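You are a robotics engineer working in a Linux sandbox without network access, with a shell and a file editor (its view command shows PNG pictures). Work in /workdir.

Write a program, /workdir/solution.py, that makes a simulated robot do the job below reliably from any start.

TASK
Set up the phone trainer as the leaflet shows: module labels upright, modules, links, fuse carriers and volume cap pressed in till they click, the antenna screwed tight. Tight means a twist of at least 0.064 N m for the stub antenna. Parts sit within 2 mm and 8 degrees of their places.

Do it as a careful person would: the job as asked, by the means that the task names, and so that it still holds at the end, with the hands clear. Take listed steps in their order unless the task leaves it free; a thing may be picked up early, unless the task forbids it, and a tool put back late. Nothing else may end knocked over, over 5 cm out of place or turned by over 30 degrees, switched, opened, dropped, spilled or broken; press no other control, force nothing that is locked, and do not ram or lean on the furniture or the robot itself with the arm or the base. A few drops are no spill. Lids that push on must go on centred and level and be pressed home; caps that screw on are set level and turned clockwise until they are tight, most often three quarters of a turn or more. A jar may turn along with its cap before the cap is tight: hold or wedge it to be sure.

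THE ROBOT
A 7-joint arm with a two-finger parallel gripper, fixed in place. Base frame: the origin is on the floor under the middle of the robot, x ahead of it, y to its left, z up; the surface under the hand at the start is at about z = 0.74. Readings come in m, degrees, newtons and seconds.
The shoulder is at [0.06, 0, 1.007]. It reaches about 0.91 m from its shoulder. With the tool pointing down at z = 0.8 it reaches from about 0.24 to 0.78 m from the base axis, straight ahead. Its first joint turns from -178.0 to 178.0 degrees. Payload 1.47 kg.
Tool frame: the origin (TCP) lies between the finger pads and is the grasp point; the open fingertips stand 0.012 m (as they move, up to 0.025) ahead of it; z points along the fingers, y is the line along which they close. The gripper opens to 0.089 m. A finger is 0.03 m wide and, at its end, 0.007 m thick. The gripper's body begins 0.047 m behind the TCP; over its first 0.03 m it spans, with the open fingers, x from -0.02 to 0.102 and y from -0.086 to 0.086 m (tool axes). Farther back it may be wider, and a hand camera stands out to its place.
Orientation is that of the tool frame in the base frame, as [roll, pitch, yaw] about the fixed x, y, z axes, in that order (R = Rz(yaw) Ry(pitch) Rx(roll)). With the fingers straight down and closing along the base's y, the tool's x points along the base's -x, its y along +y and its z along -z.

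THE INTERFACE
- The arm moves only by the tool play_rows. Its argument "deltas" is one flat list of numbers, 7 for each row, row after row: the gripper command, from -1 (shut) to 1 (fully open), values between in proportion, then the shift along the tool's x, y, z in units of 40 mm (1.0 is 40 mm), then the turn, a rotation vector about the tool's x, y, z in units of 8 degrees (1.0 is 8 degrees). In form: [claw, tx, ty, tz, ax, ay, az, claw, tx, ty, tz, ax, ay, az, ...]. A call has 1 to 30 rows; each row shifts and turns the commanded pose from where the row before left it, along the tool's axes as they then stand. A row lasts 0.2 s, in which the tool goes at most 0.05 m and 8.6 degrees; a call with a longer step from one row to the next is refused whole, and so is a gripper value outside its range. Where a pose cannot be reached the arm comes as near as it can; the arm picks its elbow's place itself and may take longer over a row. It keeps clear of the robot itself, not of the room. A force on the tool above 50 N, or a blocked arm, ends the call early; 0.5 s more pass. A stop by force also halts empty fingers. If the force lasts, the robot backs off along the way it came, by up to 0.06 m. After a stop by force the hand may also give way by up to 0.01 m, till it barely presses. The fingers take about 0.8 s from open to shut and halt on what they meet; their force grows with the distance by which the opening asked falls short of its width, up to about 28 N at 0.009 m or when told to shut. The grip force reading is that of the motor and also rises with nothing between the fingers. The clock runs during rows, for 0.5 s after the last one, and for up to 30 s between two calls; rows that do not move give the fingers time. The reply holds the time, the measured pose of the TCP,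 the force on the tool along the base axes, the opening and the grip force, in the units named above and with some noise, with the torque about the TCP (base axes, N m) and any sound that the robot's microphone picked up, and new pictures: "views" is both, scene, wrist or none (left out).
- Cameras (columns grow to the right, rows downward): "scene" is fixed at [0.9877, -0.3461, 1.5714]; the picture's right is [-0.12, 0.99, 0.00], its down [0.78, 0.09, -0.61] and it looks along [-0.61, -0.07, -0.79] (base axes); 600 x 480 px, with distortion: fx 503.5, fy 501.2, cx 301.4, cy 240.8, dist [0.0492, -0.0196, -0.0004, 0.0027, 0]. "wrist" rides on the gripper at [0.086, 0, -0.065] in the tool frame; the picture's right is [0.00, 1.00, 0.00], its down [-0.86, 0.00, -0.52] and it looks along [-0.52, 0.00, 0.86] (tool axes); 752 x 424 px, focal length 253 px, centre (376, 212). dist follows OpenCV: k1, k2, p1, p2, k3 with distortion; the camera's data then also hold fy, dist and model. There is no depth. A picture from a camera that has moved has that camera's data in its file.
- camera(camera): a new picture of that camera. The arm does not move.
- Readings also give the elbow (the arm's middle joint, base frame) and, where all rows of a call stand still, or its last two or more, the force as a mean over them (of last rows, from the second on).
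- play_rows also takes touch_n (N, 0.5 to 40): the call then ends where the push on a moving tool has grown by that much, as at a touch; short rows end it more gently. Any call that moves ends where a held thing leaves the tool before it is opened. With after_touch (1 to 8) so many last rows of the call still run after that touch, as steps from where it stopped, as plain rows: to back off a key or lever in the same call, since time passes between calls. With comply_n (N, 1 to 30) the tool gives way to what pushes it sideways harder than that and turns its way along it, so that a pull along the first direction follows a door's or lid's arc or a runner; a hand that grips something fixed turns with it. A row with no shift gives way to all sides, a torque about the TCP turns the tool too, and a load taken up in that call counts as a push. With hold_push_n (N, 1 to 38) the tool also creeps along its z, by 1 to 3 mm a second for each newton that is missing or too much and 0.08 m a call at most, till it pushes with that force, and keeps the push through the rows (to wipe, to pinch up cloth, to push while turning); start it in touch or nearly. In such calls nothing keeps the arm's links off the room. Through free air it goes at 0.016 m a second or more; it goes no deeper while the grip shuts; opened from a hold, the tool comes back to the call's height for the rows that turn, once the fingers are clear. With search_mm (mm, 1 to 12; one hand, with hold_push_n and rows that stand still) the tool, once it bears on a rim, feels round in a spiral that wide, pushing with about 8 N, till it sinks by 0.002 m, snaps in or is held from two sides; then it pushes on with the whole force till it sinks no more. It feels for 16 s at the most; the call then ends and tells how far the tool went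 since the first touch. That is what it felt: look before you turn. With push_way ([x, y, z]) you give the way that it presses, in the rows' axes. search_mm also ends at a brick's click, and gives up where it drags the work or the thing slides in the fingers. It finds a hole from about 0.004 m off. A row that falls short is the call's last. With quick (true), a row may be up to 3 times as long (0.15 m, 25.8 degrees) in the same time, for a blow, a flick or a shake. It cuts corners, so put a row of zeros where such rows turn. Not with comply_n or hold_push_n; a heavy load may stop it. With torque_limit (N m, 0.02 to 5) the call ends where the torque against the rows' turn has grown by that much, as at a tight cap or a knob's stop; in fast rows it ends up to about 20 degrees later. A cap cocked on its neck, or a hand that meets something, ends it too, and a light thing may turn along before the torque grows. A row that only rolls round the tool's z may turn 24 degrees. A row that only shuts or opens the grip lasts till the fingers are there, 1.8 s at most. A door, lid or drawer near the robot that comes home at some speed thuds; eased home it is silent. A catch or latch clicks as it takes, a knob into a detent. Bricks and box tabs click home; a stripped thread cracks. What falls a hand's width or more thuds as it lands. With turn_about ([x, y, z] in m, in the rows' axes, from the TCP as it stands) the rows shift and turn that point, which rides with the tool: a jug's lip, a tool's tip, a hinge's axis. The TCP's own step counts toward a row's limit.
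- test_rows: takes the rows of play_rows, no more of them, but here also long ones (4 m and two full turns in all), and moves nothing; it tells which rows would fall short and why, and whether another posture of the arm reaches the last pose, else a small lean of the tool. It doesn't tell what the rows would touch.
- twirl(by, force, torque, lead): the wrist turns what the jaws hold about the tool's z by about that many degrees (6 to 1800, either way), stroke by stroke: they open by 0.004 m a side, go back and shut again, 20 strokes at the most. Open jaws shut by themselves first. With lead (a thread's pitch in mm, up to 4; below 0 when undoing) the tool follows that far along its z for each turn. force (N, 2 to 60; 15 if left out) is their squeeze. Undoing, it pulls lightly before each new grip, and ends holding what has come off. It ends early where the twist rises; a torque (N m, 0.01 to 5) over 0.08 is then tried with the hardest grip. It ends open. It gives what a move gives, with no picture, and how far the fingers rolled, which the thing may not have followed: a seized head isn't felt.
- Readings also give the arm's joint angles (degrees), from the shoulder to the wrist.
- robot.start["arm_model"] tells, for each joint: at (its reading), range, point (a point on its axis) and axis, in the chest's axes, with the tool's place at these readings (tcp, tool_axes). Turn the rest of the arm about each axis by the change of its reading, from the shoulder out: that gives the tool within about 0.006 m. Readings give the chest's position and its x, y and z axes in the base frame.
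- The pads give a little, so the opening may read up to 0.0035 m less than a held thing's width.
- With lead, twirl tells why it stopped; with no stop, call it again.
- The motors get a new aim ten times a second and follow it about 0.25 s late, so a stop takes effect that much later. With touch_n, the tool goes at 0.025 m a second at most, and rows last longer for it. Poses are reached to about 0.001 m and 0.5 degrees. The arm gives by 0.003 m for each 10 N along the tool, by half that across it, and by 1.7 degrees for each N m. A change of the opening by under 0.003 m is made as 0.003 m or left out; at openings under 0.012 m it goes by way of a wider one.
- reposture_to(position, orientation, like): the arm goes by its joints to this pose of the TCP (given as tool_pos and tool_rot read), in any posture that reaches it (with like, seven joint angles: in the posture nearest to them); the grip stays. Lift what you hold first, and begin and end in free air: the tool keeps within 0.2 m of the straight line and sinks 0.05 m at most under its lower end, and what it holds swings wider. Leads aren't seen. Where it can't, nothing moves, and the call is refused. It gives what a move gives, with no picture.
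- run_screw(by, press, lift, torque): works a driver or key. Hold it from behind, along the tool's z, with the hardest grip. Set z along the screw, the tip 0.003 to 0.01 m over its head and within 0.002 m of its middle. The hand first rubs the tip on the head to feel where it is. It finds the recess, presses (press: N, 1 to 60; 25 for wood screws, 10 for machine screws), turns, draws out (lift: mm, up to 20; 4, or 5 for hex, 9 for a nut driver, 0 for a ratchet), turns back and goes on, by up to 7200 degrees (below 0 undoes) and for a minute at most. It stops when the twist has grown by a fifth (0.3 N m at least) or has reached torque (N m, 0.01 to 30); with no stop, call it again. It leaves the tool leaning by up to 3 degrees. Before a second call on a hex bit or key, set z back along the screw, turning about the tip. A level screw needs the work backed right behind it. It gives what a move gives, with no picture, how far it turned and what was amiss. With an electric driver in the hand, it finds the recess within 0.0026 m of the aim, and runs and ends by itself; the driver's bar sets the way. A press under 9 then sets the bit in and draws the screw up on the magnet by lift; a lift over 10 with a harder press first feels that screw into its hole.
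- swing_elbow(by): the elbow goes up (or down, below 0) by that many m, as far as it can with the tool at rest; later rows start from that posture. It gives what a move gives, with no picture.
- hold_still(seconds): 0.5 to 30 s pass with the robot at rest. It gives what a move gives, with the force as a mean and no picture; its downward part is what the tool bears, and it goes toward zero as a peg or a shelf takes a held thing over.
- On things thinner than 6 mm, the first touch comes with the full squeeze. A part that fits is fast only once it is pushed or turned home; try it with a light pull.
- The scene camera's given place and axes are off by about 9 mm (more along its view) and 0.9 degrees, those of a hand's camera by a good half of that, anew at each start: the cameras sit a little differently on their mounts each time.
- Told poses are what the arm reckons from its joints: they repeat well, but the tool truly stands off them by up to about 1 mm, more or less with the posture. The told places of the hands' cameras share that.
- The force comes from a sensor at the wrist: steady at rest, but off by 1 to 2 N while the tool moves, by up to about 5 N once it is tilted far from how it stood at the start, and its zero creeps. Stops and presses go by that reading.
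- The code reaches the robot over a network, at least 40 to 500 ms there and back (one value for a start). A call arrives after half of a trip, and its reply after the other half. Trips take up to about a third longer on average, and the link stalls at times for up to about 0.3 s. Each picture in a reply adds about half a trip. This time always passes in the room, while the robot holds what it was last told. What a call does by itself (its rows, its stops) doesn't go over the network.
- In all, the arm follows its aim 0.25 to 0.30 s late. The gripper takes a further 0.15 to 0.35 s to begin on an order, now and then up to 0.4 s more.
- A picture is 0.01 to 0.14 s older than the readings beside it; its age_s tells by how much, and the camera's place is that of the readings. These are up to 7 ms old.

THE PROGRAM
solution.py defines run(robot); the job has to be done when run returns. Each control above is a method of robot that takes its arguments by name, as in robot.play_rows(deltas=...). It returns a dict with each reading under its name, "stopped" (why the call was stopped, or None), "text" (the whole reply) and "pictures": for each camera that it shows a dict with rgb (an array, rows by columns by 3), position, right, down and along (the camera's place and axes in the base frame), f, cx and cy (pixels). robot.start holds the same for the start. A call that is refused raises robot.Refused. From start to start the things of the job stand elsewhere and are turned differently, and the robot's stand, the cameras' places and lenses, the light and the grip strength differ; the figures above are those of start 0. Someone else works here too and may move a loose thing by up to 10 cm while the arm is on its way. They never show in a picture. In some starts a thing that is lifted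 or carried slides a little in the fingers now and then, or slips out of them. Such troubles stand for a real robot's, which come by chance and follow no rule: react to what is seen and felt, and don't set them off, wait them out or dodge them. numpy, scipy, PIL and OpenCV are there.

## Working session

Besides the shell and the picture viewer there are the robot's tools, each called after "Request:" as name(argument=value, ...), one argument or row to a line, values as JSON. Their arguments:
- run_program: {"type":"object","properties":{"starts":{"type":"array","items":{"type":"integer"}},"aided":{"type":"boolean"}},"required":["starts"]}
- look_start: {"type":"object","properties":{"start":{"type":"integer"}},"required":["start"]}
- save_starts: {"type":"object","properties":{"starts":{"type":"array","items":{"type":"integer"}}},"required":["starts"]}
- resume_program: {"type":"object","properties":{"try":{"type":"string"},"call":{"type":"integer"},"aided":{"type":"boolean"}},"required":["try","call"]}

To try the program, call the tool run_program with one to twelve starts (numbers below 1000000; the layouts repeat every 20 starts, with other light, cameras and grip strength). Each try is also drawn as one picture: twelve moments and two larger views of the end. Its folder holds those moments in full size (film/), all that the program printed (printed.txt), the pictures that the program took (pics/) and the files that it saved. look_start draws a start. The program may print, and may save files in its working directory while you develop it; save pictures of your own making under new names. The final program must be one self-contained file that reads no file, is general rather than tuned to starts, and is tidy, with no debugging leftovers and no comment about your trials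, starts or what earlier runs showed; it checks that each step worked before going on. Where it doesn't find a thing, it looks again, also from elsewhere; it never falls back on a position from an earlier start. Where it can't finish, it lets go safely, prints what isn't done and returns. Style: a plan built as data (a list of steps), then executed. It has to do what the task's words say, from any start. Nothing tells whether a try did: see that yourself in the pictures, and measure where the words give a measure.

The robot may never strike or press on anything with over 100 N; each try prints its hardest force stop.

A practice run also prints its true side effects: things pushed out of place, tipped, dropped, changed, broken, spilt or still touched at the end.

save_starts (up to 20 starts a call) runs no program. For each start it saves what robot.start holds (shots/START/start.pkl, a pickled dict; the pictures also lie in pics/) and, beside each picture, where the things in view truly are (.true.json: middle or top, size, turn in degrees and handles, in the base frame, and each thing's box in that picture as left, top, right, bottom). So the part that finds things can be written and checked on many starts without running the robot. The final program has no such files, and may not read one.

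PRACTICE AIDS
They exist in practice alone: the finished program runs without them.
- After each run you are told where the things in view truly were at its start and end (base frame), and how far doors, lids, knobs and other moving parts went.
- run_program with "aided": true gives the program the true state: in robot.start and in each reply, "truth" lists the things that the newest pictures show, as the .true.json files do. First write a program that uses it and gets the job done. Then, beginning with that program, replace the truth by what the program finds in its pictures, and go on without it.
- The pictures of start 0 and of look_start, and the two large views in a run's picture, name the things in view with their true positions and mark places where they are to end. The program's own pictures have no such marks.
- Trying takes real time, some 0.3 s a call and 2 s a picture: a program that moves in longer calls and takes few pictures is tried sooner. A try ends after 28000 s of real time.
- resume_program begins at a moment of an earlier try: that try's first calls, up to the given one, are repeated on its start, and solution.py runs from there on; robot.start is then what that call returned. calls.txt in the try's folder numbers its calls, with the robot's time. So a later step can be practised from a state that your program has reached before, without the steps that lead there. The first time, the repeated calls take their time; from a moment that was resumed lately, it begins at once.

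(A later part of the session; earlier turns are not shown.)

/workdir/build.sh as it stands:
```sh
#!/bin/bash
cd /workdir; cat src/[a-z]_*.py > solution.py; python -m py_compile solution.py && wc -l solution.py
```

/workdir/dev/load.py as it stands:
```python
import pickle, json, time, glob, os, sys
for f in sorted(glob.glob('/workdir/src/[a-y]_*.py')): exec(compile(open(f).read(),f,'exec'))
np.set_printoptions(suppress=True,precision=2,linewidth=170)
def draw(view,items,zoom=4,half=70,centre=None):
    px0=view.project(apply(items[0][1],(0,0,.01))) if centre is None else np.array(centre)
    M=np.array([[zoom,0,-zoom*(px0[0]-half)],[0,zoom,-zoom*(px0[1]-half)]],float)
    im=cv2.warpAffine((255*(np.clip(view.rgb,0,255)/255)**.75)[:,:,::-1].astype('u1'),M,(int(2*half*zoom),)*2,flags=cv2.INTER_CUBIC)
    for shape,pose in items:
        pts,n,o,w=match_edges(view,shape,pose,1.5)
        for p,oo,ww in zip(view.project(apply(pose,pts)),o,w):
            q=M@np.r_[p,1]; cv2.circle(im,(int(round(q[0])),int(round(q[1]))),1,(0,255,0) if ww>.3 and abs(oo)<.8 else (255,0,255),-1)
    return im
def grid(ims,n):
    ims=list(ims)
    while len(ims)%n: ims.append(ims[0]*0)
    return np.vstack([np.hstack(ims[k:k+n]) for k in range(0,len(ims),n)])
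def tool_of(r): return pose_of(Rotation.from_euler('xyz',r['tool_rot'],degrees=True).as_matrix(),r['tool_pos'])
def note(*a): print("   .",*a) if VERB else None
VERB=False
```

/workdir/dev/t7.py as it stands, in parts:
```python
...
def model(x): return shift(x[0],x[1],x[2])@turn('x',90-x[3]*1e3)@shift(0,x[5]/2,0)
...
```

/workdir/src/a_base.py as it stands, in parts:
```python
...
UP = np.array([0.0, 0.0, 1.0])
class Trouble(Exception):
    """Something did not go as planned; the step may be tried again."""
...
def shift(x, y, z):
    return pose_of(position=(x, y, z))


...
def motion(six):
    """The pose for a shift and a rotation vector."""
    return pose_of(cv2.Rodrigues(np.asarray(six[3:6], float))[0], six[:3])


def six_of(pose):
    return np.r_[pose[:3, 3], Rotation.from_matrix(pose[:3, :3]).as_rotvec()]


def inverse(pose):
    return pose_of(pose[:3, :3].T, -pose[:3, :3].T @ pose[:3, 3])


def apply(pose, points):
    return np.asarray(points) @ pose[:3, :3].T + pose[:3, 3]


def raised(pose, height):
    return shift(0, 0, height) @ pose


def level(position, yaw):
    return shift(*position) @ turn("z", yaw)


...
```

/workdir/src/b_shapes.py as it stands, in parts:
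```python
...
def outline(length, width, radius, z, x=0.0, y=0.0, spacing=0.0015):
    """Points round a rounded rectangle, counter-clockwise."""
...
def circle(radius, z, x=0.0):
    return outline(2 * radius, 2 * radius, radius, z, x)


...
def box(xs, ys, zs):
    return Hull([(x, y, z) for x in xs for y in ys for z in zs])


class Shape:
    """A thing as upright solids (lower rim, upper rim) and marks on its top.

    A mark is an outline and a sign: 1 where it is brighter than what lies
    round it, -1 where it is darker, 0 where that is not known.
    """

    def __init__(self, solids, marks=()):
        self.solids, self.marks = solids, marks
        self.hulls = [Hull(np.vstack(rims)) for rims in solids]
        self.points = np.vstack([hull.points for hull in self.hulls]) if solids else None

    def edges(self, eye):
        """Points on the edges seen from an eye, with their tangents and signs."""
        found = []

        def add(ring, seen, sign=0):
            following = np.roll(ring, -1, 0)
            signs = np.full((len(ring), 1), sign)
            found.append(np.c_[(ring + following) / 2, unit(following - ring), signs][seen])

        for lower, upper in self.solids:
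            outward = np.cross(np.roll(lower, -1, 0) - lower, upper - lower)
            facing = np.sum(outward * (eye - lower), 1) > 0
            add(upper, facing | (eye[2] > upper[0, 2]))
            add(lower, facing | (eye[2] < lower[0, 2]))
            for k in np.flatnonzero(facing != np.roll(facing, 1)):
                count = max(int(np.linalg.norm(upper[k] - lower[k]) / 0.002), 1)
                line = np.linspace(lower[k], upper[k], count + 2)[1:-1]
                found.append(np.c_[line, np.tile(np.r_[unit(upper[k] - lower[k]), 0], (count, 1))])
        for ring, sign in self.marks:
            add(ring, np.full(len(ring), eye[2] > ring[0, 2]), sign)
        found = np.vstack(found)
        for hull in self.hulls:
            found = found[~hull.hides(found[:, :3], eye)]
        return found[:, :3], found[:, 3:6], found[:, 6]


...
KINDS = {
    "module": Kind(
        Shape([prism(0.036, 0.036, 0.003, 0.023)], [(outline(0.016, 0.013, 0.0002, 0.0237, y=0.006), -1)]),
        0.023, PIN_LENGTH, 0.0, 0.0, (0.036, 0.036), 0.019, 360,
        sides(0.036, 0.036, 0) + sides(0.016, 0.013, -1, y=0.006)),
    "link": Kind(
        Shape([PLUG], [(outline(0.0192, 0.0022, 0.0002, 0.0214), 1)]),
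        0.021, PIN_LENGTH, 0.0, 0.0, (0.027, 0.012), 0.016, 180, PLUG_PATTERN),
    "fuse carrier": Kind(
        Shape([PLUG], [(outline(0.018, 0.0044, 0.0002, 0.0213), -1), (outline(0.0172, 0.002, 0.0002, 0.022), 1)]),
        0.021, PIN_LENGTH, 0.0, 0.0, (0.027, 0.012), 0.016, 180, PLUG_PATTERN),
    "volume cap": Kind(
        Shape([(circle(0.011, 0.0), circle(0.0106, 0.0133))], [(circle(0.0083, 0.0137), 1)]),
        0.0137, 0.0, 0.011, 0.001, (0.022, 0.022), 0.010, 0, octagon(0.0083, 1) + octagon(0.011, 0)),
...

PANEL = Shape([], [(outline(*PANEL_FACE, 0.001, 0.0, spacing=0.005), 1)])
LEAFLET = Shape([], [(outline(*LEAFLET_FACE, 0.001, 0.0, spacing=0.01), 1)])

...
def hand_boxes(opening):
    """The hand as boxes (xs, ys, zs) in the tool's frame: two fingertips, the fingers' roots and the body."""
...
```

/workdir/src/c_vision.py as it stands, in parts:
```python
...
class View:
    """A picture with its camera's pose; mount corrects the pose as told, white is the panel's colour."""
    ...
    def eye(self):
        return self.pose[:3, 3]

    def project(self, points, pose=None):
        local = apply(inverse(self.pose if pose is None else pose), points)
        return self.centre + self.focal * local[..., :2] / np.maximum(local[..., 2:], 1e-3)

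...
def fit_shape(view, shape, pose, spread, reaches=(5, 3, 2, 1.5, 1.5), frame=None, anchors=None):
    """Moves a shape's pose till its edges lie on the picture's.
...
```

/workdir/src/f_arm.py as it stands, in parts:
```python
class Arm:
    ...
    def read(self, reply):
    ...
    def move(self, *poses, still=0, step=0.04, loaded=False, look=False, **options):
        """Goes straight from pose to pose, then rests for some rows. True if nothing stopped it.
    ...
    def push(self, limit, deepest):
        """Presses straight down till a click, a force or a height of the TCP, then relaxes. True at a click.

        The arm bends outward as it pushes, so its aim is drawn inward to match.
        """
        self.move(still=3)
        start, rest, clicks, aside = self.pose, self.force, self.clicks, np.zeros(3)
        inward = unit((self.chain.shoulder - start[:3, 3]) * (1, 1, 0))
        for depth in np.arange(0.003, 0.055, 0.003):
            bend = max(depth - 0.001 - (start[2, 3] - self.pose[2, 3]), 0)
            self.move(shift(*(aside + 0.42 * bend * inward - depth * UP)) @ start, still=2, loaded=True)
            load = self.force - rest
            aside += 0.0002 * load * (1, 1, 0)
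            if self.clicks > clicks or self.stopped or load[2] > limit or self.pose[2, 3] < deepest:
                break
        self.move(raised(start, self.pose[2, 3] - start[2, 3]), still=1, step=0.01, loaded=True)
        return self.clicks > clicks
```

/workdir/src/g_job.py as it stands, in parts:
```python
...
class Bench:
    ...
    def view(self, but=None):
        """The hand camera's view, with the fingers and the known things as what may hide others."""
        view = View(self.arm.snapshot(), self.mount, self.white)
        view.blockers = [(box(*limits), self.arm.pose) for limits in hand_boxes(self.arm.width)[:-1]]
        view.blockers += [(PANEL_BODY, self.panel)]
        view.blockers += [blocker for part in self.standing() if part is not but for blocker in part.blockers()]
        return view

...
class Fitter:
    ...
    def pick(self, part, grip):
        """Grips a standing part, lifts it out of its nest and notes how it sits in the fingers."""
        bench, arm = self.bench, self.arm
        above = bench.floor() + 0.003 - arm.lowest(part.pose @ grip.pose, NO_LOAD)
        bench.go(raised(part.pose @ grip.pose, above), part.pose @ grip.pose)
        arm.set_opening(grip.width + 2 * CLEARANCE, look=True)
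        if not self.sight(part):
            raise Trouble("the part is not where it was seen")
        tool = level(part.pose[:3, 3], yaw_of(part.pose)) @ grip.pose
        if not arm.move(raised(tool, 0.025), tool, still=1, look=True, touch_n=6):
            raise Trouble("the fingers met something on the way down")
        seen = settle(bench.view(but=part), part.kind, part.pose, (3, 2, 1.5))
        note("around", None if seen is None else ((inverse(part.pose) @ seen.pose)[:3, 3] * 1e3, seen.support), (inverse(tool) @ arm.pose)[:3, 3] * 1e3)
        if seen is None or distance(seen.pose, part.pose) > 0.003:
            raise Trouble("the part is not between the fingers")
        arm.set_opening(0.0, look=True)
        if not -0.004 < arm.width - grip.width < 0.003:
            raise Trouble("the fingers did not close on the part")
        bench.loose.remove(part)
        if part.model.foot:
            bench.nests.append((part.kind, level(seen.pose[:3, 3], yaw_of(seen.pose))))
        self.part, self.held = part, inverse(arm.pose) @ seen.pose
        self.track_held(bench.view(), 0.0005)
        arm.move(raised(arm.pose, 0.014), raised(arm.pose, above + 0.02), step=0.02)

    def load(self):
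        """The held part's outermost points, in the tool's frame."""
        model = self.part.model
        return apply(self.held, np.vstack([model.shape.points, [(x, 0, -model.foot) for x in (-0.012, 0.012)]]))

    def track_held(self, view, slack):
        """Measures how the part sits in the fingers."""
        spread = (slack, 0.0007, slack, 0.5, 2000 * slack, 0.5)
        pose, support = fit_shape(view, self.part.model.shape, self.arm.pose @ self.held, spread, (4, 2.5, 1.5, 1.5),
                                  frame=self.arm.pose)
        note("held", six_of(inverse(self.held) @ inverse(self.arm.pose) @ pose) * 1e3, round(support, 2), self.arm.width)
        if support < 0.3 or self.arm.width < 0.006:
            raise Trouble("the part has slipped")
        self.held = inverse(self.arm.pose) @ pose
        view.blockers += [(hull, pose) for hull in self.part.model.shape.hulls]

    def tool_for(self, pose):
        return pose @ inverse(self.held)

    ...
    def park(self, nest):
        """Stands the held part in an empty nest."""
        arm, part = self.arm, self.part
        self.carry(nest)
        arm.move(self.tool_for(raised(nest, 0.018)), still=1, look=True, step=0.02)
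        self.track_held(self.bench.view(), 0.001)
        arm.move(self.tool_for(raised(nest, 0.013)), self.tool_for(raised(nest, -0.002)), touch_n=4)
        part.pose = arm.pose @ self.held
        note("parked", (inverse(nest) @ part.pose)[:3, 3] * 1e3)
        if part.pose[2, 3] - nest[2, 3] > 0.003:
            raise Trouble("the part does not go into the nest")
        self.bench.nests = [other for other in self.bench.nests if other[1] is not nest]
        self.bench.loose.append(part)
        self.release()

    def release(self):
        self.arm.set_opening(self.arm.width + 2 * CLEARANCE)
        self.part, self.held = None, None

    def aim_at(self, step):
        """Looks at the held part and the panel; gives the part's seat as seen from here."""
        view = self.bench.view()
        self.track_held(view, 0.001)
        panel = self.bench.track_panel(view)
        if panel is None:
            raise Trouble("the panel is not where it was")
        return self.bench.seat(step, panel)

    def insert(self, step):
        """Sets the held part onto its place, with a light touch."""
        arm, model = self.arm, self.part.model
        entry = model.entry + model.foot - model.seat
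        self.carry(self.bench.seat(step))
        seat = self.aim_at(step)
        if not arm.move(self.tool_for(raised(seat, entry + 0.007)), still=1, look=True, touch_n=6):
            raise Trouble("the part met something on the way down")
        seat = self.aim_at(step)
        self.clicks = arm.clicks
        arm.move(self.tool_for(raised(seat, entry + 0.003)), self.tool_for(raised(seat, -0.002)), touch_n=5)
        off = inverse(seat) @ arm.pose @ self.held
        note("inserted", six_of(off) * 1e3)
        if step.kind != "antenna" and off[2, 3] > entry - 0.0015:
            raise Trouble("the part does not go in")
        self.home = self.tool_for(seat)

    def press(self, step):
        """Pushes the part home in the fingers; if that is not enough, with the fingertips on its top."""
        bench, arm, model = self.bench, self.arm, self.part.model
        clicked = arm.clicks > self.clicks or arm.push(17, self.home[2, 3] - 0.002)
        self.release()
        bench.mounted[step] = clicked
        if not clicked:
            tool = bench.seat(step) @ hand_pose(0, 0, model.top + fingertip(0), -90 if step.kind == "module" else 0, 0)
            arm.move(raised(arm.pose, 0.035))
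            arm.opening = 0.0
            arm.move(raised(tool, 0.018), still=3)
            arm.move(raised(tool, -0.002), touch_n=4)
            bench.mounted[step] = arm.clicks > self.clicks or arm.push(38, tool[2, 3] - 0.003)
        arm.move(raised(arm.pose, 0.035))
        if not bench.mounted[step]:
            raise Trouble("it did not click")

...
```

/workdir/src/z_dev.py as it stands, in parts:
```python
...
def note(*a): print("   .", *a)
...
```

Request:
run_program(
  starts=[3],
)

```text
start 3: the program ran to its end; ended at 308 s after 221 calls; force stops 0; side effects: none; picture: runs/009_start3/film.png
truly, at the start (base frame, m): phone trainer panel middle [0.414, -0.484, 0.764], turned 45.0 degrees; orange charger module middle [0.214, -0.67, 0.762], turned 45.0 degrees; green battery module middle [0.067, -0.704, 0.762], turned 45.0 degrees; red power module middle [0.226, -0.771, 0.762], turned 45.0 degrees; blue processor module middle [0.158, -0.613, 0.762], turned 45.0 degrees; teal display module middle [0.169, -0.715, 0.762], turned 45.0 degrees; yellow audio module middle [0.271, -0.726, 0.762], turned 45.0 degrees; purple memory module middle [0.112, -0.658, 0.762], turned 45.0 degrees; white radio module middle [0.124, -0.76, 0.762], turned 45.0 degrees; black bridging link middle [0.486, -0.25, 0.761], turned 45.0 degrees; black bridging link middle [0.571, -0.165, 0.761], turned 45.0 degrees; black bridging link middle [0.572, -0.251, 0.761], turned 45.0 degrees; black bridging link middle [0.614, -0.209, 0.761], turned 45.0 degrees; black bridging link middle [0.573, -0.337, 0.761], turned 45.0 degrees; black bridging link middle [0.66, -0.339, 0.761], turned 45.0 degrees; red bridging link middle [0.528, -0.207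, 0.761], turned 45.0 degrees
truly, at the end (base frame, m): phone trainer panel middle [0.414, -0.484, 0.764], turned 45.0 degrees; orange charger module middle [0.214, -0.67, 0.762], turned 45.0 degrees; green battery module middle [0.067, -0.704, 0.762], turned 45.0 degrees; red power module middle [0.226, -0.771, 0.762], turned 45.0 degrees; blue processor module middle [0.158, -0.613, 0.762], turned 45.0 degrees; teal display module middle [0.169, -0.715, 0.762], turned 45.0 degrees; yellow audio module middle [0.271, -0.726, 0.762], turned 45.0 degrees; purple memory module middle [0.112, -0.658, 0.762], turned 45.0 degrees; white radio module middle [0.124, -0.76, 0.762], turned 45.0 degrees; black bridging link middle [0.486, -0.25, 0.761], turned 45.0 degrees; black bridging link middle [0.571, -0.165, 0.761], turned 45.0 degrees; black bridging link middle [0.572, -0.251, 0.761], turned 45.0 degrees; black bridging link middle [0.614, -0.209, 0.761], turned 45.0 degrees; black bridging link middle [0.573, -0.337, 0.761], turned 45.0 degrees; black bridging link middle [0.66, -0.339, 0.761], turned 45.0 degrees; red bridging link middle [0.528, -0.207, 0.761], turned 45.0 degrees
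(-0.126, 0.062)
row12 [-0.   0.4 -0.1] [0.1 0.3 0.2] [0.5 0.  0.1] [ 0.4 -0.1  0.4] [-0.1  0.2  0.2] [ 0.2  0.2 -0. ] [-0.3  0.1  0.3] [-0.3  0.1  0.6]
row6 [-0.4 -0.2 -0.6] [-0.2  0.  -0.2] [ 0.3 -0.3 -0.3] [ 0.3 -0.3 -0. ] [0.6 0.2 0.2] [0.6 0.2 0.4] [-0.5 -0.6 -0.4] [-0.4 -0.2 -0. ]
row3 [-0.1  0.6 -0.5] [-0.1  0.4 -0.2] [-0.   0.4 -0.4] [-0.   0.2 -0.1] [ 0.2  0.  -0.2] [ 0.1 -0.1  0.1] [ 0.3  0.3 -0.7] [ 0.3  0.3 -0.4]
row1 [ 0.1  0.1 -0.9] [ 0.1  0.1 -0.7] [ 0.1 -0.1 -0.3] = [ 0.3 -0.3 -0.7] = [-0.1  0.  -0.7] [-0.1 -0.1 -0.5]
touch [ 0.1 -0.1 -1. ] [ 0.1 -0.3 -0.7] [-0.2  0.2 -1.1] [ 0.3 -0.1 -0.7] [ 0.3  0.  -1.4] [ 0.3 -0.1 -1.2] [-0.   0.2 -1.4] [-0.1  0.  -0.9]
row40 [ 0.4 -0.3 -0.6] [ 0.1 -0.2 -0.3] [ 0.2  0.2 -1. ] = [-0.1  0.3 -1.1] [-0.1  0.4 -0.8] [ 0.5 -0.1 -0.5] =
(0.084, 0)
row12 [ 0.2  0.4 -0.3] [0.2 0.1 0.1] [ 0.   0.4 -0. ] [-0.1  0.2  0.4] [-0.1  0.1 -0.1] = [-0.1 -0.3  0.5] [-0.1  0.4  0.1]
row6 [-0.1 -0.1 -0.3] [-0.1 -0.3  0.2] [-0.4  0.1 -0.5] [-0.4 -0.  -0.2] [ 0.1 -0.1 -0.1] [ 0.  -0.3  0.2] [-0.1 -0.  -0.5] [-0.2 -0.1 -0.1]
row3 [ 0.   0.1 -0.4] [ 0.  -0.1  0.1] [-0.6  0.4 -0.1] [-0.6  0.1  0.3] [ 0.1  0.4 -1.1] [ 0.2  0.2 -0.7] [ 0.1  0.7 -0.4] [ 0.1 -0.3 -0.4]
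row1 [ 0.2 -0.2 -0.9] [ 0.2 -0.4 -0.7] [ 0.2 -0.2 -0.8] [ 0.2 -0.4 -0.6] [-0.1 -0.1 -0.6] [-0.1 -0.2 -0.4] [-0.2 -0.5 -1.1] =
touch [-0.2  0.2 -1.8] [-0.3 -0.3 -1.2] [-0.5 -0.4 -1.1] [-0.4 -0.6 -0.7] [-0.1 -0.2 -1. ] = [ 0.1 -0.5 -0.7] [ 0.  -0.6 -0.4]
row40 [ 0.1 -0.4 -1. ] [ 0.1 -0.5 -0.7] [ 0.1 -0.8 -1.2] [ 0.2 -0.8 -0.9] [-0.1 -0.3 -0.4] [-0.1 -0.1 -0.8] [-0.1 -0.5 -0.6] =
(-0.126, -0.064)
row12 [ 0.3  0.1 -0.1] [0.1 0.1 0.1] [ 0.6  0.  -0. ] [0.2 0.1 0.2] [-0.1 -0.1  0.2] = [-0.1 -0.7  0.4] [-0.2 -0.4 -0.2]
row6 [ 0.1  0.2 -0.2] [0.1 0.2 0.1] [-0.5  0.3  0.1] [-0.6  0.2  0.5] [ 0.3 -0.1 -0.4] [ 0.3 -0.2 -0.1] [-0.1  0.   0.3] =
row3 [ 0.2 -0.1  0.2] = [-0.2  0.  -0.5] [-0.3 -0.1 -0.1] [ 0.1  0.1 -0.7] = [ 0.4 -0.3 -0.5] [ 0.4 -0.3 -0.2]
row1 [-0.2  0.  -0.7] [-0.2 -0.1 -0.3] [-0.4 -0.3 -0.8] [-0.4 -0.3 -0.6] [ 0.1 -0.7 -0.8] [ 0.1 -0.8 -0.3] [ 0.5 -0.4 -0.9] [ 0.5 -0.6 -0.6]
touch [-0.  -0.1 -0.5] [-0.  -0.1 -0.7] [-0.1 -0.4 -1.1] = [-0.4 -0.2 -0.8] [-0.2 -0.1 -0.8] [ 0.2 -0.6 -0.7] [ 0.1 -0.5 -0.5]
row40 [ 0.5 -0.1 -0.2] [ 0.6 -0.3 -0.9] [-0.3  0.2 -0.5] [-0.1  0.1 -0.5] [-0.  -0.1 -0.3] [-0.   0.1 -0.8] [ 0.1 -0.6 -0.5] =
```

```bash
cd /workdir; ls runs/008_start3/pics | head -50 | tr '\n' ' '; cat runs/008_start3/pics/010_wrist.json; cat >> dev/load.py <<'E'
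def load_run(folder):
    L=pickle.load(open(folder+'/log.pkl','rb')); files=sorted(f for f in glob.glob(folder+'/pics/*.png') if not os.path.basename(f).startswith('000')); out={}; k=0; last=None
    for n,(name,kw,r,pics) in enumerate(L,1):
        if 'tool_pos' in r: last=r
        r=dict(last,**r); r['pictures']={}; r['call']=(name,kw)
        for cam in pics:
            r['pictures'][cam]=Pic(files[k]); assert cam in files[k],(cam,files[k]); k+=1
        out[n]=r
    return out
class Pic(dict):
    def __init__(s,f):
        s.f=f; s.update(json.load(open(f[:-4]+'.json')))
    def __missing__(s,k):
        if k=='rgb': return cv2.imread(s.f)[:,:,::-1]
        raise KeyError(k)
def calib_of(folder):
    import re
    l=[x for x in open(folder+'/printed.txt') if 'calibrated' in x][0]; v=[float(x) for x in re.findall(r'-?\d+\.?\d*',l)]
    return motion(np.array(v[:6])/1e3),level(np.array(v[6:9])/1e3,v[9])
E
cat > dev/t10.py <<'E'
exec(open('dev/load.py').read())
R=load_run('runs/008_start3'); mount,pp=calib_of('runs/008_start3'); K=KINDS['module']; ims=[]
pose=pp@shift(-.2726,.0086,-.018); held=None
for n in (16,17,18,22,23):
    r=R[n]; v=View(r['pictures']['wrist'],mount); T=tool_of(r); v.blockers=[(box(*b),T) for b in hand_boxes(r['grip_width'])[:6]]
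    if held is None: pose,su=fit_shape(v,K.shape,pose,(.002,.002,.0004,.7,.7,3))
    else: pose,su=fit_shape(v,K.shape,T@held,(.001,.0007,.001,.5,2,.5),frame=T)
    if n==17: held=inverse(T)@pose
    x=six_of(inverse(pp)@pose); print(n,round(su,2),x[:3]*1e3,np.degrees(x[3:]),(inverse(T)@pose)[:3,3]*1e3)
    if n>16: ims.append(draw(v,[(K.shape,pose)],5.5,66,(376,262)))
cv2.imwrite('dev/a.png',grid(ims,2))
E
python dev/t10.py
```

```text
000_scene.json 000_scene.png 000_wrist.json 000_wrist.png 003_wrist.json 003_wrist.png 005_wrist.json 005_wrist.png 007_wrist.json 007_wrist.png 010_wrist.json 010_wrist.png 012_wrist.json 012_wrist.png 015_wrist.json 015_wrist.png 017_wrist.json 017_wrist.png 020_wrist.json 020_wrist.png 022_wrist.json 022_wrist.png 023_wrist.json 023_wrist.png 028_wrist.json 028_wrist.png 029_wrist.json 029_wrist.png 032_scene.json 032_scene.png 033_wrist.json 033_wrist.png {"position": [0.3363, -0.5652, 0.9449], "right": [-0.712, 0.7022, 0.0009], "down": [0.6016, 0.6093, 0.5166], "along": [0.3622, 0.3684, -0.8562], "f": 253.1, "cx": 376.0, "cy": 212.0, "age_s": 0.039}16 0.93 [-272.38    8.67  -17.77] [-0.19  0.2  -0.33] [ 0.11 -0.75 69.  ]
17 0.76 [-272.31    8.21  -17.5 ] [-0.32  0.14 -0.2 ] [-0.01 -0.58 28.04]
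18 0.72 [-272.52    7.82  -16.49] [ 0.19  0.03 -0.18] [ 0.54  0.12 27.43]
22 0.62 [-125.74   62.26   49.34] [-1.54  0.04 -0.08] [ 0.04 -0.03 28.7 ]
23 0.66 [-126.47   61.03   18.31] [ 0.33 -0.44  0.09] [ 0.49  0.1  27.82]
```

View /workdir/dev/a.png

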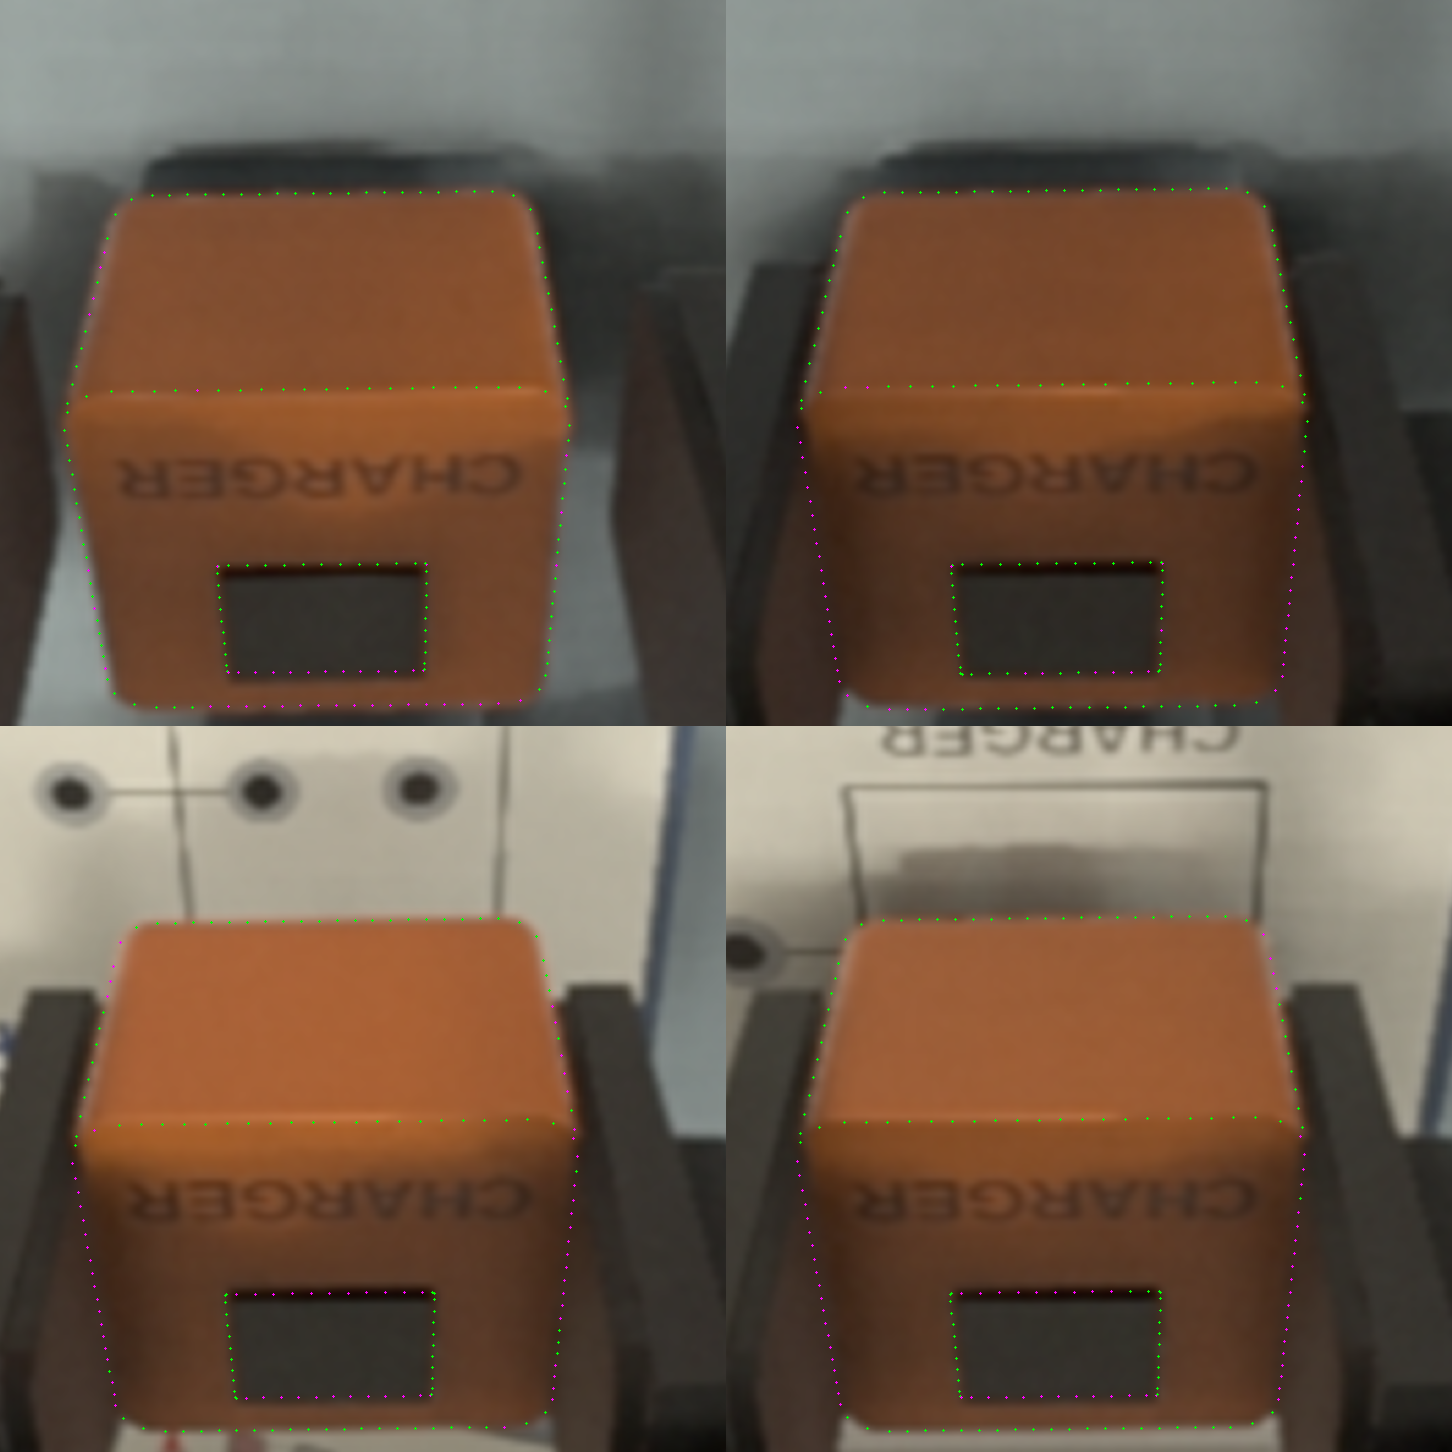

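```bash
cd /workdir; python - <<'E'
def sub(f,a,b):
    s=open(f).read(); assert a in s,(f,a); open(f,'w').write(s.replace(a,b))
f='src/b_shapes.py'
sub(f,'''    A mark is an outline and a sign: 1 where it is brighter than what lies
    round it, -1 where it is darker, 0 where that is not known.''','''    A mark is an outline, how high it stands on that, and a sign: 1 where it is
    brighter than what lies round it, -1 where it is darker.''')
sub(f,'''        for ring, sign in self.marks:
            add(ring, np.full(len(ring), eye[2] > ring[0, 2]), sign)''','''        for ring, height, sign in self.marks:
            facing = np.sum(np.cross(np.roll(ring, -1, 0) - ring, UP) * (eye - ring), 1) > 0
            add(ring, facing & (eye[2] > ring[0, 2]), sign)
            add(ring + height * UP, ~facing & (eye[2] > ring[0, 2]), sign)''')
sub(f,"[(outline(0.016, 0.013, 0.0002, 0.0237, y=0.006), -1)]","[(outline(0.016, 0.013, 0.0002, 0.023, y=0.006), 0.001, -1)]")
sub(f,"[(outline(0.0192, 0.0022, 0.0002, 0.0214), 1)]","[(outline(0.019, 0.0022, 0.0002, 0.021), 0.0007, 1)]")
sub(f,"[(outline(0.018, 0.0044, 0.0002, 0.0213), -1), (outline(0.0172, 0.002, 0.0002, 0.022), 1)]","[(outline(0.018, 0.0044, 0.0002, 0.021), 0.0003, -1), (outline(0.0172, 0.002, 0.0002, 0.022), 0.0, 1)]")
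sub(f,"[(circle(0.0083, 0.0137), 1)]","[(circle(0.0083, 0.0135), 0.0003, 1)]")
sub(f,"spacing=0.005), 1)]","spacing=0.005), 0.0, 1)]"); sub(f,"spacing=0.01), 1)]","spacing=0.01), 0.0, 1)]")
f='src/g_job.py'
s=open(f).read(); a=s.index('    def track_held'); b=s.index('    def tool_for')
s=s[:a]+'''    def track_held(self, view):
        """Checks how the part sits in the fingers, and notes it anew if it has slid."""
        shape, old = self.part.model.shape, self.arm.pose @ self.held
        pose, support = fit_shape(view, shape, old, (0.001, 0.0007, 0.001, 0.5, 2, 0.5), (4, 2.5, 1.5, 1.5), frame=self.arm.pose)
        moved = np.linalg.norm(view.project(apply(pose, shape.points)) - view.project(apply(old, shape.points)), axis=1).mean()
        note("held", six_of(inverse(old) @ pose) * 1e3, round(support, 2), "px", round(moved, 2), self.arm.width)
        if support < 0.3 or self.arm.width < 0.006:
            raise Trouble("the part has slipped")
        if moved > 1.3:
            self.held = inverse(self.arm.pose) @ pose
        view.blockers += [(hull, pose) for hull in shape.hulls]

'''+s[b:]
s=s.replace('''        self.part, self.held = part, inverse(arm.pose) @ seen.pose
        self.track_held(bench.view(), 0.0005)
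''','''        pose = fit_shape(bench.view(), part.model.shape, seen.pose, (0.0007, 0.0007, 0.0001, 0.5, 0.5, 1), (3, 2, 1.5))[0]
        note("gripped", six_of(inverse(seen.pose) @ pose) * 1e3, (inverse(bench.panel) @ pose)[:3, 3] * 1e3, (inverse(arm.pose) @ pose)[:3, 3] * 1e3)
        self.part, self.held = part, inverse(arm.pose) @ pose
''').replace("self.track_held(self.bench.view(), 0.001)","self.track_held(self.bench.view())").replace("self.track_held(view, 0.001)","self.track_held(view)")
s=s.replace('''        if step.kind != "antenna" and off[2, 3] > entry - 0.0015:
            raise Trouble("the part does not go in")
''','''        if step.kind != "antenna" and off[2, 3] > entry - 0.0015:
            arm.move(still=5, hold_push_n=9, search_mm=4, push_way=(-arm.pose[2, :3]).tolist())
            off = inverse(seat) @ arm.pose @ self.held
            note("searched", six_of(off) * 1e3)
            if off[2, 3] > entry - 0.0015:
                raise Trouble("the part does not go in")
        self.seat = seat
''')
s=s.replace('''        self.release()
        bench.mounted[step] = clicked''','''        note("home", step.kind, clicked, six_of(inverse(self.seat) @ arm.pose @ self.held) * 1e3)
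        self.release()
        bench.mounted[step] = clicked''')
open(f,'w').write(s)
sub('src/f_arm.py','''        self.move(still=3)
        start, rest, clicks, aside = self.pose, self.force, self.clicks, np.zeros(3)''','''        start, rest, clicks, aside = self.pose, self.free_force, self.clicks, np.zeros(3)''')
sub('src/f_arm.py','''        self.move(raised(start, self.pose[2, 3] - start[2, 3]), still=1''','''        self.move(raised(start, self.pose[2, 3] - start[2, 3]), still=2''')
sub('src/g_job.py','''        seat = self.aim_at(step)
        self.clicks = arm.clicks''','''        seat = self.aim_at(step)
        self.clicks, arm.free_force = arm.clicks, arm.force''')
sub('src/g_job.py','''entry + 0.007)), still=1, look''','''entry + 0.007)), still=2, look''')
sub('src/g_job.py','''            arm.move(raised(tool, 0.018), still=3)
''','''            arm.move(raised(tool, 0.018), still=3)
            arm.free_force = arm.force
''')
E
cat > dev/brief.py <<'E'
import sys,re
for f in sys.argv[1:]:
    print('>>',f)
    for l in open(f+'/printed.txt'):
        if l.startswith('#') and not re.search('heard|leant|left|short|search|twir',l): continue
        if 'colour ' in l and '=====' not in l or 'survey' in l: continue
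        print(re.sub(r'\s+',' ',l.replace('np.float64','').replace('array',''))[:200])
E
./build.sh
```

```text
1218 solution.py
```

Request:
run_program(
  starts=[3],
)

```text
start 3: the program ran to its end; ended at 593 s after 335 calls; force stops 0; side effects: none; picture: runs/010_start3/film.png
truly, at the start (base frame, m): phone trainer panel middle [0.414, -0.484, 0.764], turned 45.0 degrees; orange charger module middle [0.214, -0.67, 0.762], turned 45.0 degrees; green battery module middle [0.067, -0.704, 0.762], turned 45.0 degrees; red power module middle [0.226, -0.771, 0.762], turned 45.0 degrees; blue processor module middle [0.158, -0.613, 0.762], turned 45.0 degrees; teal display module middle [0.169, -0.715, 0.762], turned 45.0 degrees; yellow audio module middle [0.271, -0.726, 0.762], turned 45.0 degrees; purple memory module middle [0.112, -0.658, 0.762], turned 45.0 degrees; white radio module middle [0.124, -0.76, 0.762], turned 45.0 degrees; black bridging link middle [0.486, -0.25, 0.761], turned 45.0 degrees; black bridging link middle [0.571, -0.165, 0.761], turned 45.0 degrees; black bridging link middle [0.572, -0.251, 0.761], turned 45.0 degrees; black bridging link middle [0.614, -0.209, 0.761], turned 45.0 degrees; black bridging link middle [0.573, -0.337, 0.761], turned 45.0 degrees; black bridging link middle [0.66, -0.339, 0.761], turned 45.0 degrees; red bridging link middle [0.528, -0.207, 0.761], turned 45.0 degrees
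truly, at the end (base frame, m): phone trainer panel middle [0.414, -0.485, 0.764], turned 45.0 degrees; orange charger module middle [0.281, -0.53, 0.781], turned 45.0 degrees; green battery module middle [0.34, -0.47, 0.781], turned 45.0 degrees; red power module middle [0.399, -0.411, 0.781], turned 45.0 degrees; blue processor module middle [0.459, -0.352, 0.781], turned 45.0 degrees; teal display module middle [0.325, -0.574, 0.781], turned 45.0 degrees; yellow audio module middle [0.384, -0.514, 0.78], turned 45.0 degrees; purple memory module middle [0.443, -0.455, 0.78], turned 45.0 degrees; white radio module middle [0.503, -0.396, 0.78], turned 45.0 degrees; black bridging link middle [0.311, -0.5, 0.78], turned 46.0 degrees; black bridging link middle [0.354, -0.544, 0.78], turned 45.0 degrees; black bridging link middle [0.414, -0.485, 0.78], turned 46.0 degrees; black bridging link middle [0.429, -0.381, 0.78], turned 45.0 degrees; black bridging link middle [0.573, -0.337, 0.761], turned 45.0 degrees; black bridging link middle [0.37, -0.441, 0.78], turned 45.0 degrees; red bridging link middle [0.528, -0.207, 0.761], turned 45.0 degrees
 -0.2] w 0.0259 J [-25  28  -1 102   1  51 -71] wrist
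   . colour 78 0.04 0.39 0.2 0.63
   . sight black link [-0.01  0.2  -0.07] 0.89
#318 play t572 [276.5  53.7  12.7] F [ 0.4 -0.1 -0.1] w 0.0259 J [-25  32  -1 104   1  44 -72] touch_n wrist
   . colour 80 0.03 0.71 0.22 0.42
   . around (array([-0.02,  0.07,  0.07]), np.float64(0.8774860058582348)) [-0.65 -0.53 -0.11]
#319 play t574 [276.5  53.7  12.8] F [ 0.6 -0.1 -0. ] w 0.0121 J [-25  32  -1 104   1  44 -72] wrist
   . gripped [-0.01  0.43  0.   -1.37 -1.69  5.68] [276.73  55.19 -18.04] [ 0.63  0.09 30.03]
#320 play t575 [276.5  53.   84.4] F [ 0.9  0.1 -0.5] w 0.0121 J [-25  26  -1 101   0  53 -72]
#321 repo t576 [ 0.1 -0.8 80.5] F [1.6 0.2 0. ] w 0.0121 J [-53  32   0  92   0  56 -99]
   . held [ -0.66  -0.03   0.75  -1.33 -26.76  -0.15] 0.49 px 2.66 0.0121
   . panel [-0.22  0.36  0.28 -1.59 -0.23  0.55] 1.0 12
#323 play t579 [ 1.4 -0.6 48.9] F [ 0.4  0.3 -0.2] w 0.0121 J [-52  34  -1  95  -2  51 -97] touch_n wrist
   . held [ 0.48 -0.19 -0.56  0.29 22.95  1.52] 0.68 px 2.04 0.0121
   . panel [ 0.19 -0.15  0.4  -2.37  0.25 -0.36] 1.0 9
#324 play t581 [-0.2 -1.2 32.5] F [0.7 0.8 2.2] w 0.0121 J [-53  36   0  95  -1  50 -99] touch_n stopped in row 2: the force on the tool changed by as much as was asked; the commanded pose now lies on the row's line, as far along as the tool got
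   . inserted [-0.39 -0.82  1.45  0.35  1.46  3.8 ]
#325 play t582 [-0.2 -1.1 32.4] F [0.6 0.4 4.6] w 0.0121 J [-53  35   0  95  -1  50 -99]
#326 play t583 [ 0.  -1.  32.4] F [0.1 0.4 8. ] w 0.0121 J [-53  35   0  95  -1  49 -99]
#327 play t585 [ 0.1 -0.4 32.3] F [ 0.4 -0.1 11.4] w 0.0121 J [-53  35   0  96  -1  48 -99]
#328 play t586 [-0.1 -0.6 31.3] F [ 0.4  0.7 14.9] w 0.0121 J [-53  35   0  96  -1  48 -99] heard: snap
#329 play t587 [-0.2 -0.8 31.3] F [ 0.4 -0.6  0.7] w 0.0121 J [-53  36   0  95  -1  50 -99]
   . home link True [-0.29 -0.45  0.26 -1.36 -2.05  3.81]
#330 play t589 [-0.1 -0.5 31. ] F [0.5 0.1 0.2] w 0.0259 J [-53  36   0  95  -1  50 -99]
#331 play t590 [ 0.1  0.2 65.3] F [ 0.6  0.4 -0.1] w 0.0259 J [-53  32   0  94  -1  54 -99]
   . ===== Step(number=4, kind='link', colour='black', place=(0.084, 0.0))
#332 repo t591 [289.6 -55.2  64.3] F [0.7 0.1 0.1] w 0.0259 J [-28  50   1  65  -1  66 -73]
#333 play t593 [287.6 -55.6  64.3] F [ 0.7  0.1 -0.2] w 0.0259 J [-29  50   1  65  -1  65 -73] wrist
   . sight
TROUBLE Step(number=4, kind='link', colour='black', place=(0.084, 0.0)) the part is not where it was seen
```

```bash
cd /workdir; python dev/brief.py runs/010_start3 | grep -v -e '^ . panel' -e sight -e around| sed 's/Step(number=//; s/kind=//; s/colour=//' | cut -c1-150 | grep -v '^#.*snap'; grep -n survey runs/010_start3/printed.txt | tail -1
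```

```text
>> runs/010_start3
 . leaflet [ 14.65 181.82 -28.18] 
 . calibrated [ 2.28 0.56 -1.87 -6.6 3.14 10.78] [ 414.34 -483.95 774.81] 44.84802646292028 0.03843861182775754 [38, 27, 28, 33, 30] 
 . ===== 2, 'module', 'orange', place=(-0.126, 0.062)) 
 . gripped [-0.6 0.29 0.03 0.97 -1.2 -1.4 ] [-272.95 8.81 -17.39] [ 0.2 0.31 26.27] 
 . held [ -0.03 -1.19 0.01 -29.6 -3.4 0.61] 0.76 px 1.41 0.036 
 . held [ 0.14 -0.35 1.03 -6.44 -1.59 0.7 ] 0.77 px 1.42 0.036 
 . inserted [-1.14 -0.14 12.3 6.2 -0.06 -3.65] 
#25 play t45 [-125.9 60.2 33. ] F [0.3 0.1 5.6] w 0.036 J [-66 32 -1 100 0 50 -22] search_mm the tool went since the first touch: [0.0014, -0.0008, -0
 . searched [-0.32 -2.15 6.51 -0.78 1.72 -0.11] 
 . home module True [-0.26 -1.72 2.01 -6.01 5.22 -0.01] 
 . ===== 2, 'module', 'green', place=(-0.042, 0.062)) 
 . gripped [ 0.04 -0. 0. -0.29 1.71 -3.93] [-400.34 89.2 -17.8 ] [-3.38 0.27 29.75] 
 . held [ 0.11 -0.24 -0.61 -29.64 1.78 -0.81] 0.78 px 1.01 0.036 
 . held [ 0.01 -0.58 0.18 -31.16 0.69 1.94] 0.75 px 0.8 0.036 
 . inserted [-0.37 -0.08 10.18 1.47 -1.14 -2.8 ] 
#43 play t90 [-42.9 63.6 36.2] F [1.2 1.5 7.7] w 0.036 J [-59 21 -1 120 8 29 -22] search_mm the tool went since the first touch: [-0.0007, 0.0002, -0.
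 . searched [ -0.66 -0.08 5.2 -12.49 -9.72 7.46] 
 . home module False [ -0.82 0.36 5.34 -26.42 -18.33 12.6 ] 
 . ===== 2, 'module', 'red', place=(0.042, 0.062)) 
 . gripped [-0.06 -0.04 0. 0.59 -0.22 -2.9 ] [-335.86 -71.34 -17.79] [-12.55 0.3 30.11] 
 . held [ 0.06 0.04 0.31 0.52 -0.03 -1.82] 0.79 px 0.23 0.036 
 . parked [-0.79 0.14 -0.86] 
 . gripped [-0. 0.28 0.03 -0.55 -1.21 4.39] [-272.57 8.51 -17.58] [-0.27 0.13 27.76] 
 . held [ 0.8 -0.76 0.55 -25.65 0.87 0.27] 0.78 px 1.96 0.036 
 . held [-0.33 -0.35 0.03 -1.89 -0.11 -0.91] 0.8 px 0.87 0.036 
 . inserted [ 0.36 -1.16 6.61 4.14 -0.8 2.08] 
 . home module True [ 0.17 -0.79 1.61 -2.85 0.92 2.13] 
 . ===== 2, 'module', 'blue', place=(0.126, 0.062)) 
 . gripped [ -0.05 -0.31 0.01 -0. 2.66 -14.46] [-272.5 88.6 -17.77] [-0.4 0.16 28.15] 
 . held [-0.42 -0.19 0.29 8.48 1.23 -2.33] 0.72 px 0.92 0.036 
 . held [-0.17 -0.6 0.65 11.46 1.67 -2.13] 0.65 px 0.59 0.036 
 . inserted [ 0.12 0.08 10.05 -1.61 -0.5 -0.35] 
#97 play t188 [126.1 63.1 33.1] F [-0.1 0.1 7.3] w 0.036 J [-40 22 -1 116 1 39 2] search_mm the tool went since the first touch: [-0.0012, 0.0011, -0.
 . searched [ -0.26 0.65 3.96 -41.74 -2.44 3.21] 
 . home module False [ -0.21 0.65 3.86 -41.73 -4.19 3.25] 
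 . ===== 3, 'module', 'teal', place=(-0.126, 0.0)) 
 . gripped [-0.62 0.3 0.02 -0.65 0.36 -8.34] [-337.09 8.16 -17.57] [-2.96 0.17 29.09] 
 . held [ 0.12 0.33 -1.11 4.29 1.63 -0.2 ] 0.69 px 1.05 0.036 
 . held [ 0.43 -0.45 0.42 5.2 1.19 -1.29] 0.7 px 1.08 0.036 
 . inserted [-0.52 0. 10.18 -4.29 5.58 -5.94] 
#123 play t235 [-126. 3.1 35.2] F [-0.2 -0.5 7.6] w 0.036 J [-66 34 0 101 8 34 -28] search_mm the tool went since the first touch: [-0.0013, 0.0016, -
 . searched [ -0.38 0.36 4.9 -47.96 3.76 2.97] 
 . home module False [ -0.17 0.57 4.8 -47.96 3.76 2.97] 
 . ===== 3, 'module', 'yellow', place=(-0.042, 0.0)) 
 . gripped [-0.04 -0.09 0. 0.97 -0.03 1.24] [-271.94 -70.72 -17.63] [-5.77 0.16 30.28] 
 . held [ 0.39 -0.44 -0.48 -0.3 1.58 -0.62] 0.76 px 1.59 0.036 
 . held [-0.45 0.51 0.68 0.77 0.83 -2.77] 0.76 px 1.87 0.036 
 . inserted [-0.39 -0.22 10.1 -1.2 -0.75 -3.12] 
#151 play t290 [-42.6 6.7 36.4] F [1. 0.5 7.8] w 0.036 J [-62 26 4 118 17 13 -29] search_mm the tool went since the first touch: [-0.0018, 0.0016, -0.
 . searched [ -0.68 0.59 5.33 -58.81 -5.47 -1.16] 
 . home module False [ -0.47 0.47 5.54 -60.56 -5.41 -2.9 ] 
 . ===== 3, 'module', 'purple', place=(0.042, 0.0)) 
 . gripped [-0.34 -0.02 0.01 0.84 -2.64 4.65] [-336.54 89.35 -18.22] [-0.42 -0.2 27.11] 
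 . held [ -0.22 -1.36 1.06 -24.96 0.87 -1.39] 0.67 px 0.9 0.036 
 . held [ 0.13 -1.06 0.78 -21.11 0.14 2.74] 0.6 px 0.74 0.036 
 . inserted [-0.44 0.5 9.84 -4.6 -1.81 -0.54] 
#181 play t349 [42.6 2.3 33.3] F [-0. 0.7 7.3] w 0.036 J [-48 32 -2 102 1 43 -6] search_mm the tool went since the first touch: [-0.0011, 0.0023, -0.0
 . searched [ 0.19 0.99 5.46 -62.2 8.58 2.71] 
 . home module False [ 0.19 0.99 5.46 -62.2 8.58 2.71] 
 . ===== 3, 'module', 'white', place=(0.126, 0.0)) 
 . gripped [-0.41 0.11 0.03 -3.01 -1.08 -3.56] [-400.94 8.09 -17.09] [-8.58 -0.45 30.7 ] 
 . held [-0.03 0.06 0.04 -7.1 1.35 -1.56] 0.76 px 0.31 0.036 
 . held [ -0.34 -0.08 -0.87 -25.89 1.2 -1.18] 0.62 px 0.99 0.036 
 . inserted [ 0.35 0.25 10.06 -2.95 -1.47 5.7 ] 
#214 play t412 [125.3 10.2 36.4] F [0.8 0.7 7.9] w 0.036 J [-90 35 44 120 -93 15 76] search_mm the tool went since the first touch: [-0.003, 0.0012, -
 . searched [ -0.07 0.57 4.78 -71.06 -26.64 0.47] 
 . home module False [ -0.07 0.71 4.78 -71.06 -26.64 0.47] 
 . ===== 4, 'link', 'black', place=(-0.084, 0.062)) 
 . gripped [ 0.06 -0.1 0. 0.18 -0.57 -1.42] [216.33 115.28 -18.08] [-0.39 -0.39 29.66] 
 . held [ 0.43 0.19 -0.16 -0.12 -5.22 0.79] 0.59 px 0.93 0.0121 
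 . held [-0.03 -0.56 0.14 1.53 0.12 1.9 ] 0.66 px 1.25 0.0121 
 . inserted [-0.13 -0.05 1.15 -0.01 -3.78 6.97] 
 . home link True [-0.44 0.06 0.05 -3.55 -0.35 8.73] 
 . ===== 4, 'link', 'black', place=(0.0, 0.062)) 
 . gripped [-0. -0.02 0. -0.06 0.35 1.01] [277.47 -69.25 -17.97] [ 0.13 0.09 29.55] 
 . held [ 0.2 0.28 0.02 -1.29 -8.4 -0.91] 0.49 px 0.68 0.0121 
 . held [ 0.3 -0.05 -0.02 -1.26 -2.18 -0.69] 0.65 px 0.46 0.0121 
 . inserted [-0.56 -0.57 1.25 4.39 2.57 5.1 ] 
 . home link False [-0.49 -0.21 1.25 4.39 2.57 5.1 ] 
 . ===== 4, 'link', 'black', place=(0.084, 0.062)) 
 . gripped [ 0.04 0.25 0. -1.95 -0.43 -7.79] [336.98 54.89 -18.05] [-0.2 -0.47 30.04] 
 . held [ 0.31 -0.07 -0.11 1.34 -2.99 1.28] 0.56 px 0.63 0.0121 
 . held [-0.04 -0.13 0.06 0.57 0.98 0.82] 0.67 px 0.32 0.0121 
 . inserted [-0.38 -0.06 1.21 0.76 -1.09 -3.23] 
 . home link True [-0.38 0.03 0.11 -0.99 -1.1 -6.71] 
 . ===== 4, 'link', 'black', place=(-0.084, 0.0)) 
 . gripped [-0.13 0.33 0. -2.02 -1.81 -0.75] [336.72 116.54 -18.1 ] [-0.14 0.18 30.39] 
 . held [ 0.06 0.17 0.36 -1.63 0.28 0.4 ] 0.59 px 0.62 0.0121 
 . held [-0.08 -0.1 0.05 -0.22 0.08 0.02] 0.6 px 0.3 0.0121 
 . inserted [ 0.11 -0.15 1.36 0.72 -2.29 -1.75] 
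 . home link True [-0.15 -0.66 -0.14 -4.52 -0.59 3.54] 
 . ===== 4, 'link', 'black', place=(0.0, 0.0)) 
 . gripped [-0.01 0.43 0. -1.37 -1.69 5.68] [276.73 55.19 -18.04] [ 0.63 0.09 30.03] 
 . held [ -0.66 -0.03 0.75 -1.33 -26.76 -0.15] 0.49 px 2.66 0.0121 
 . held [ 0.48 -0.19 -0.56 0.29 22.95 1.52] 0.68 px 2.04 0.0121 
 . inserted [-0.39 -0.82 1.45 0.35 1.46 3.8 ] 
 . home link True [-0.29 -0.45 0.26 -1.36 -2.05 3.81] 
 . ===== 4, 'link', 'black', place=(0.084, 0.0)) 
TROUBLE 4, 'link', 'black', place=(0.084, 0.0)) the part is not where it was seen 
499:   . survey red link [276.92 116.76] 0.97; red link [216.62 -69.47] 0.98; black link [287.7 -54.3] 0.46; black link [276.77  54.5 ] 0.89; grey fuse [216.8   54.65] 0.62; grey fuse [336.74  -7.47] 0.80; black volu [336.88 -69.28] 0.93; black ante [277.27  -7.41] 0.67; grey fuse [216.89  -7.22] 0.66;
```

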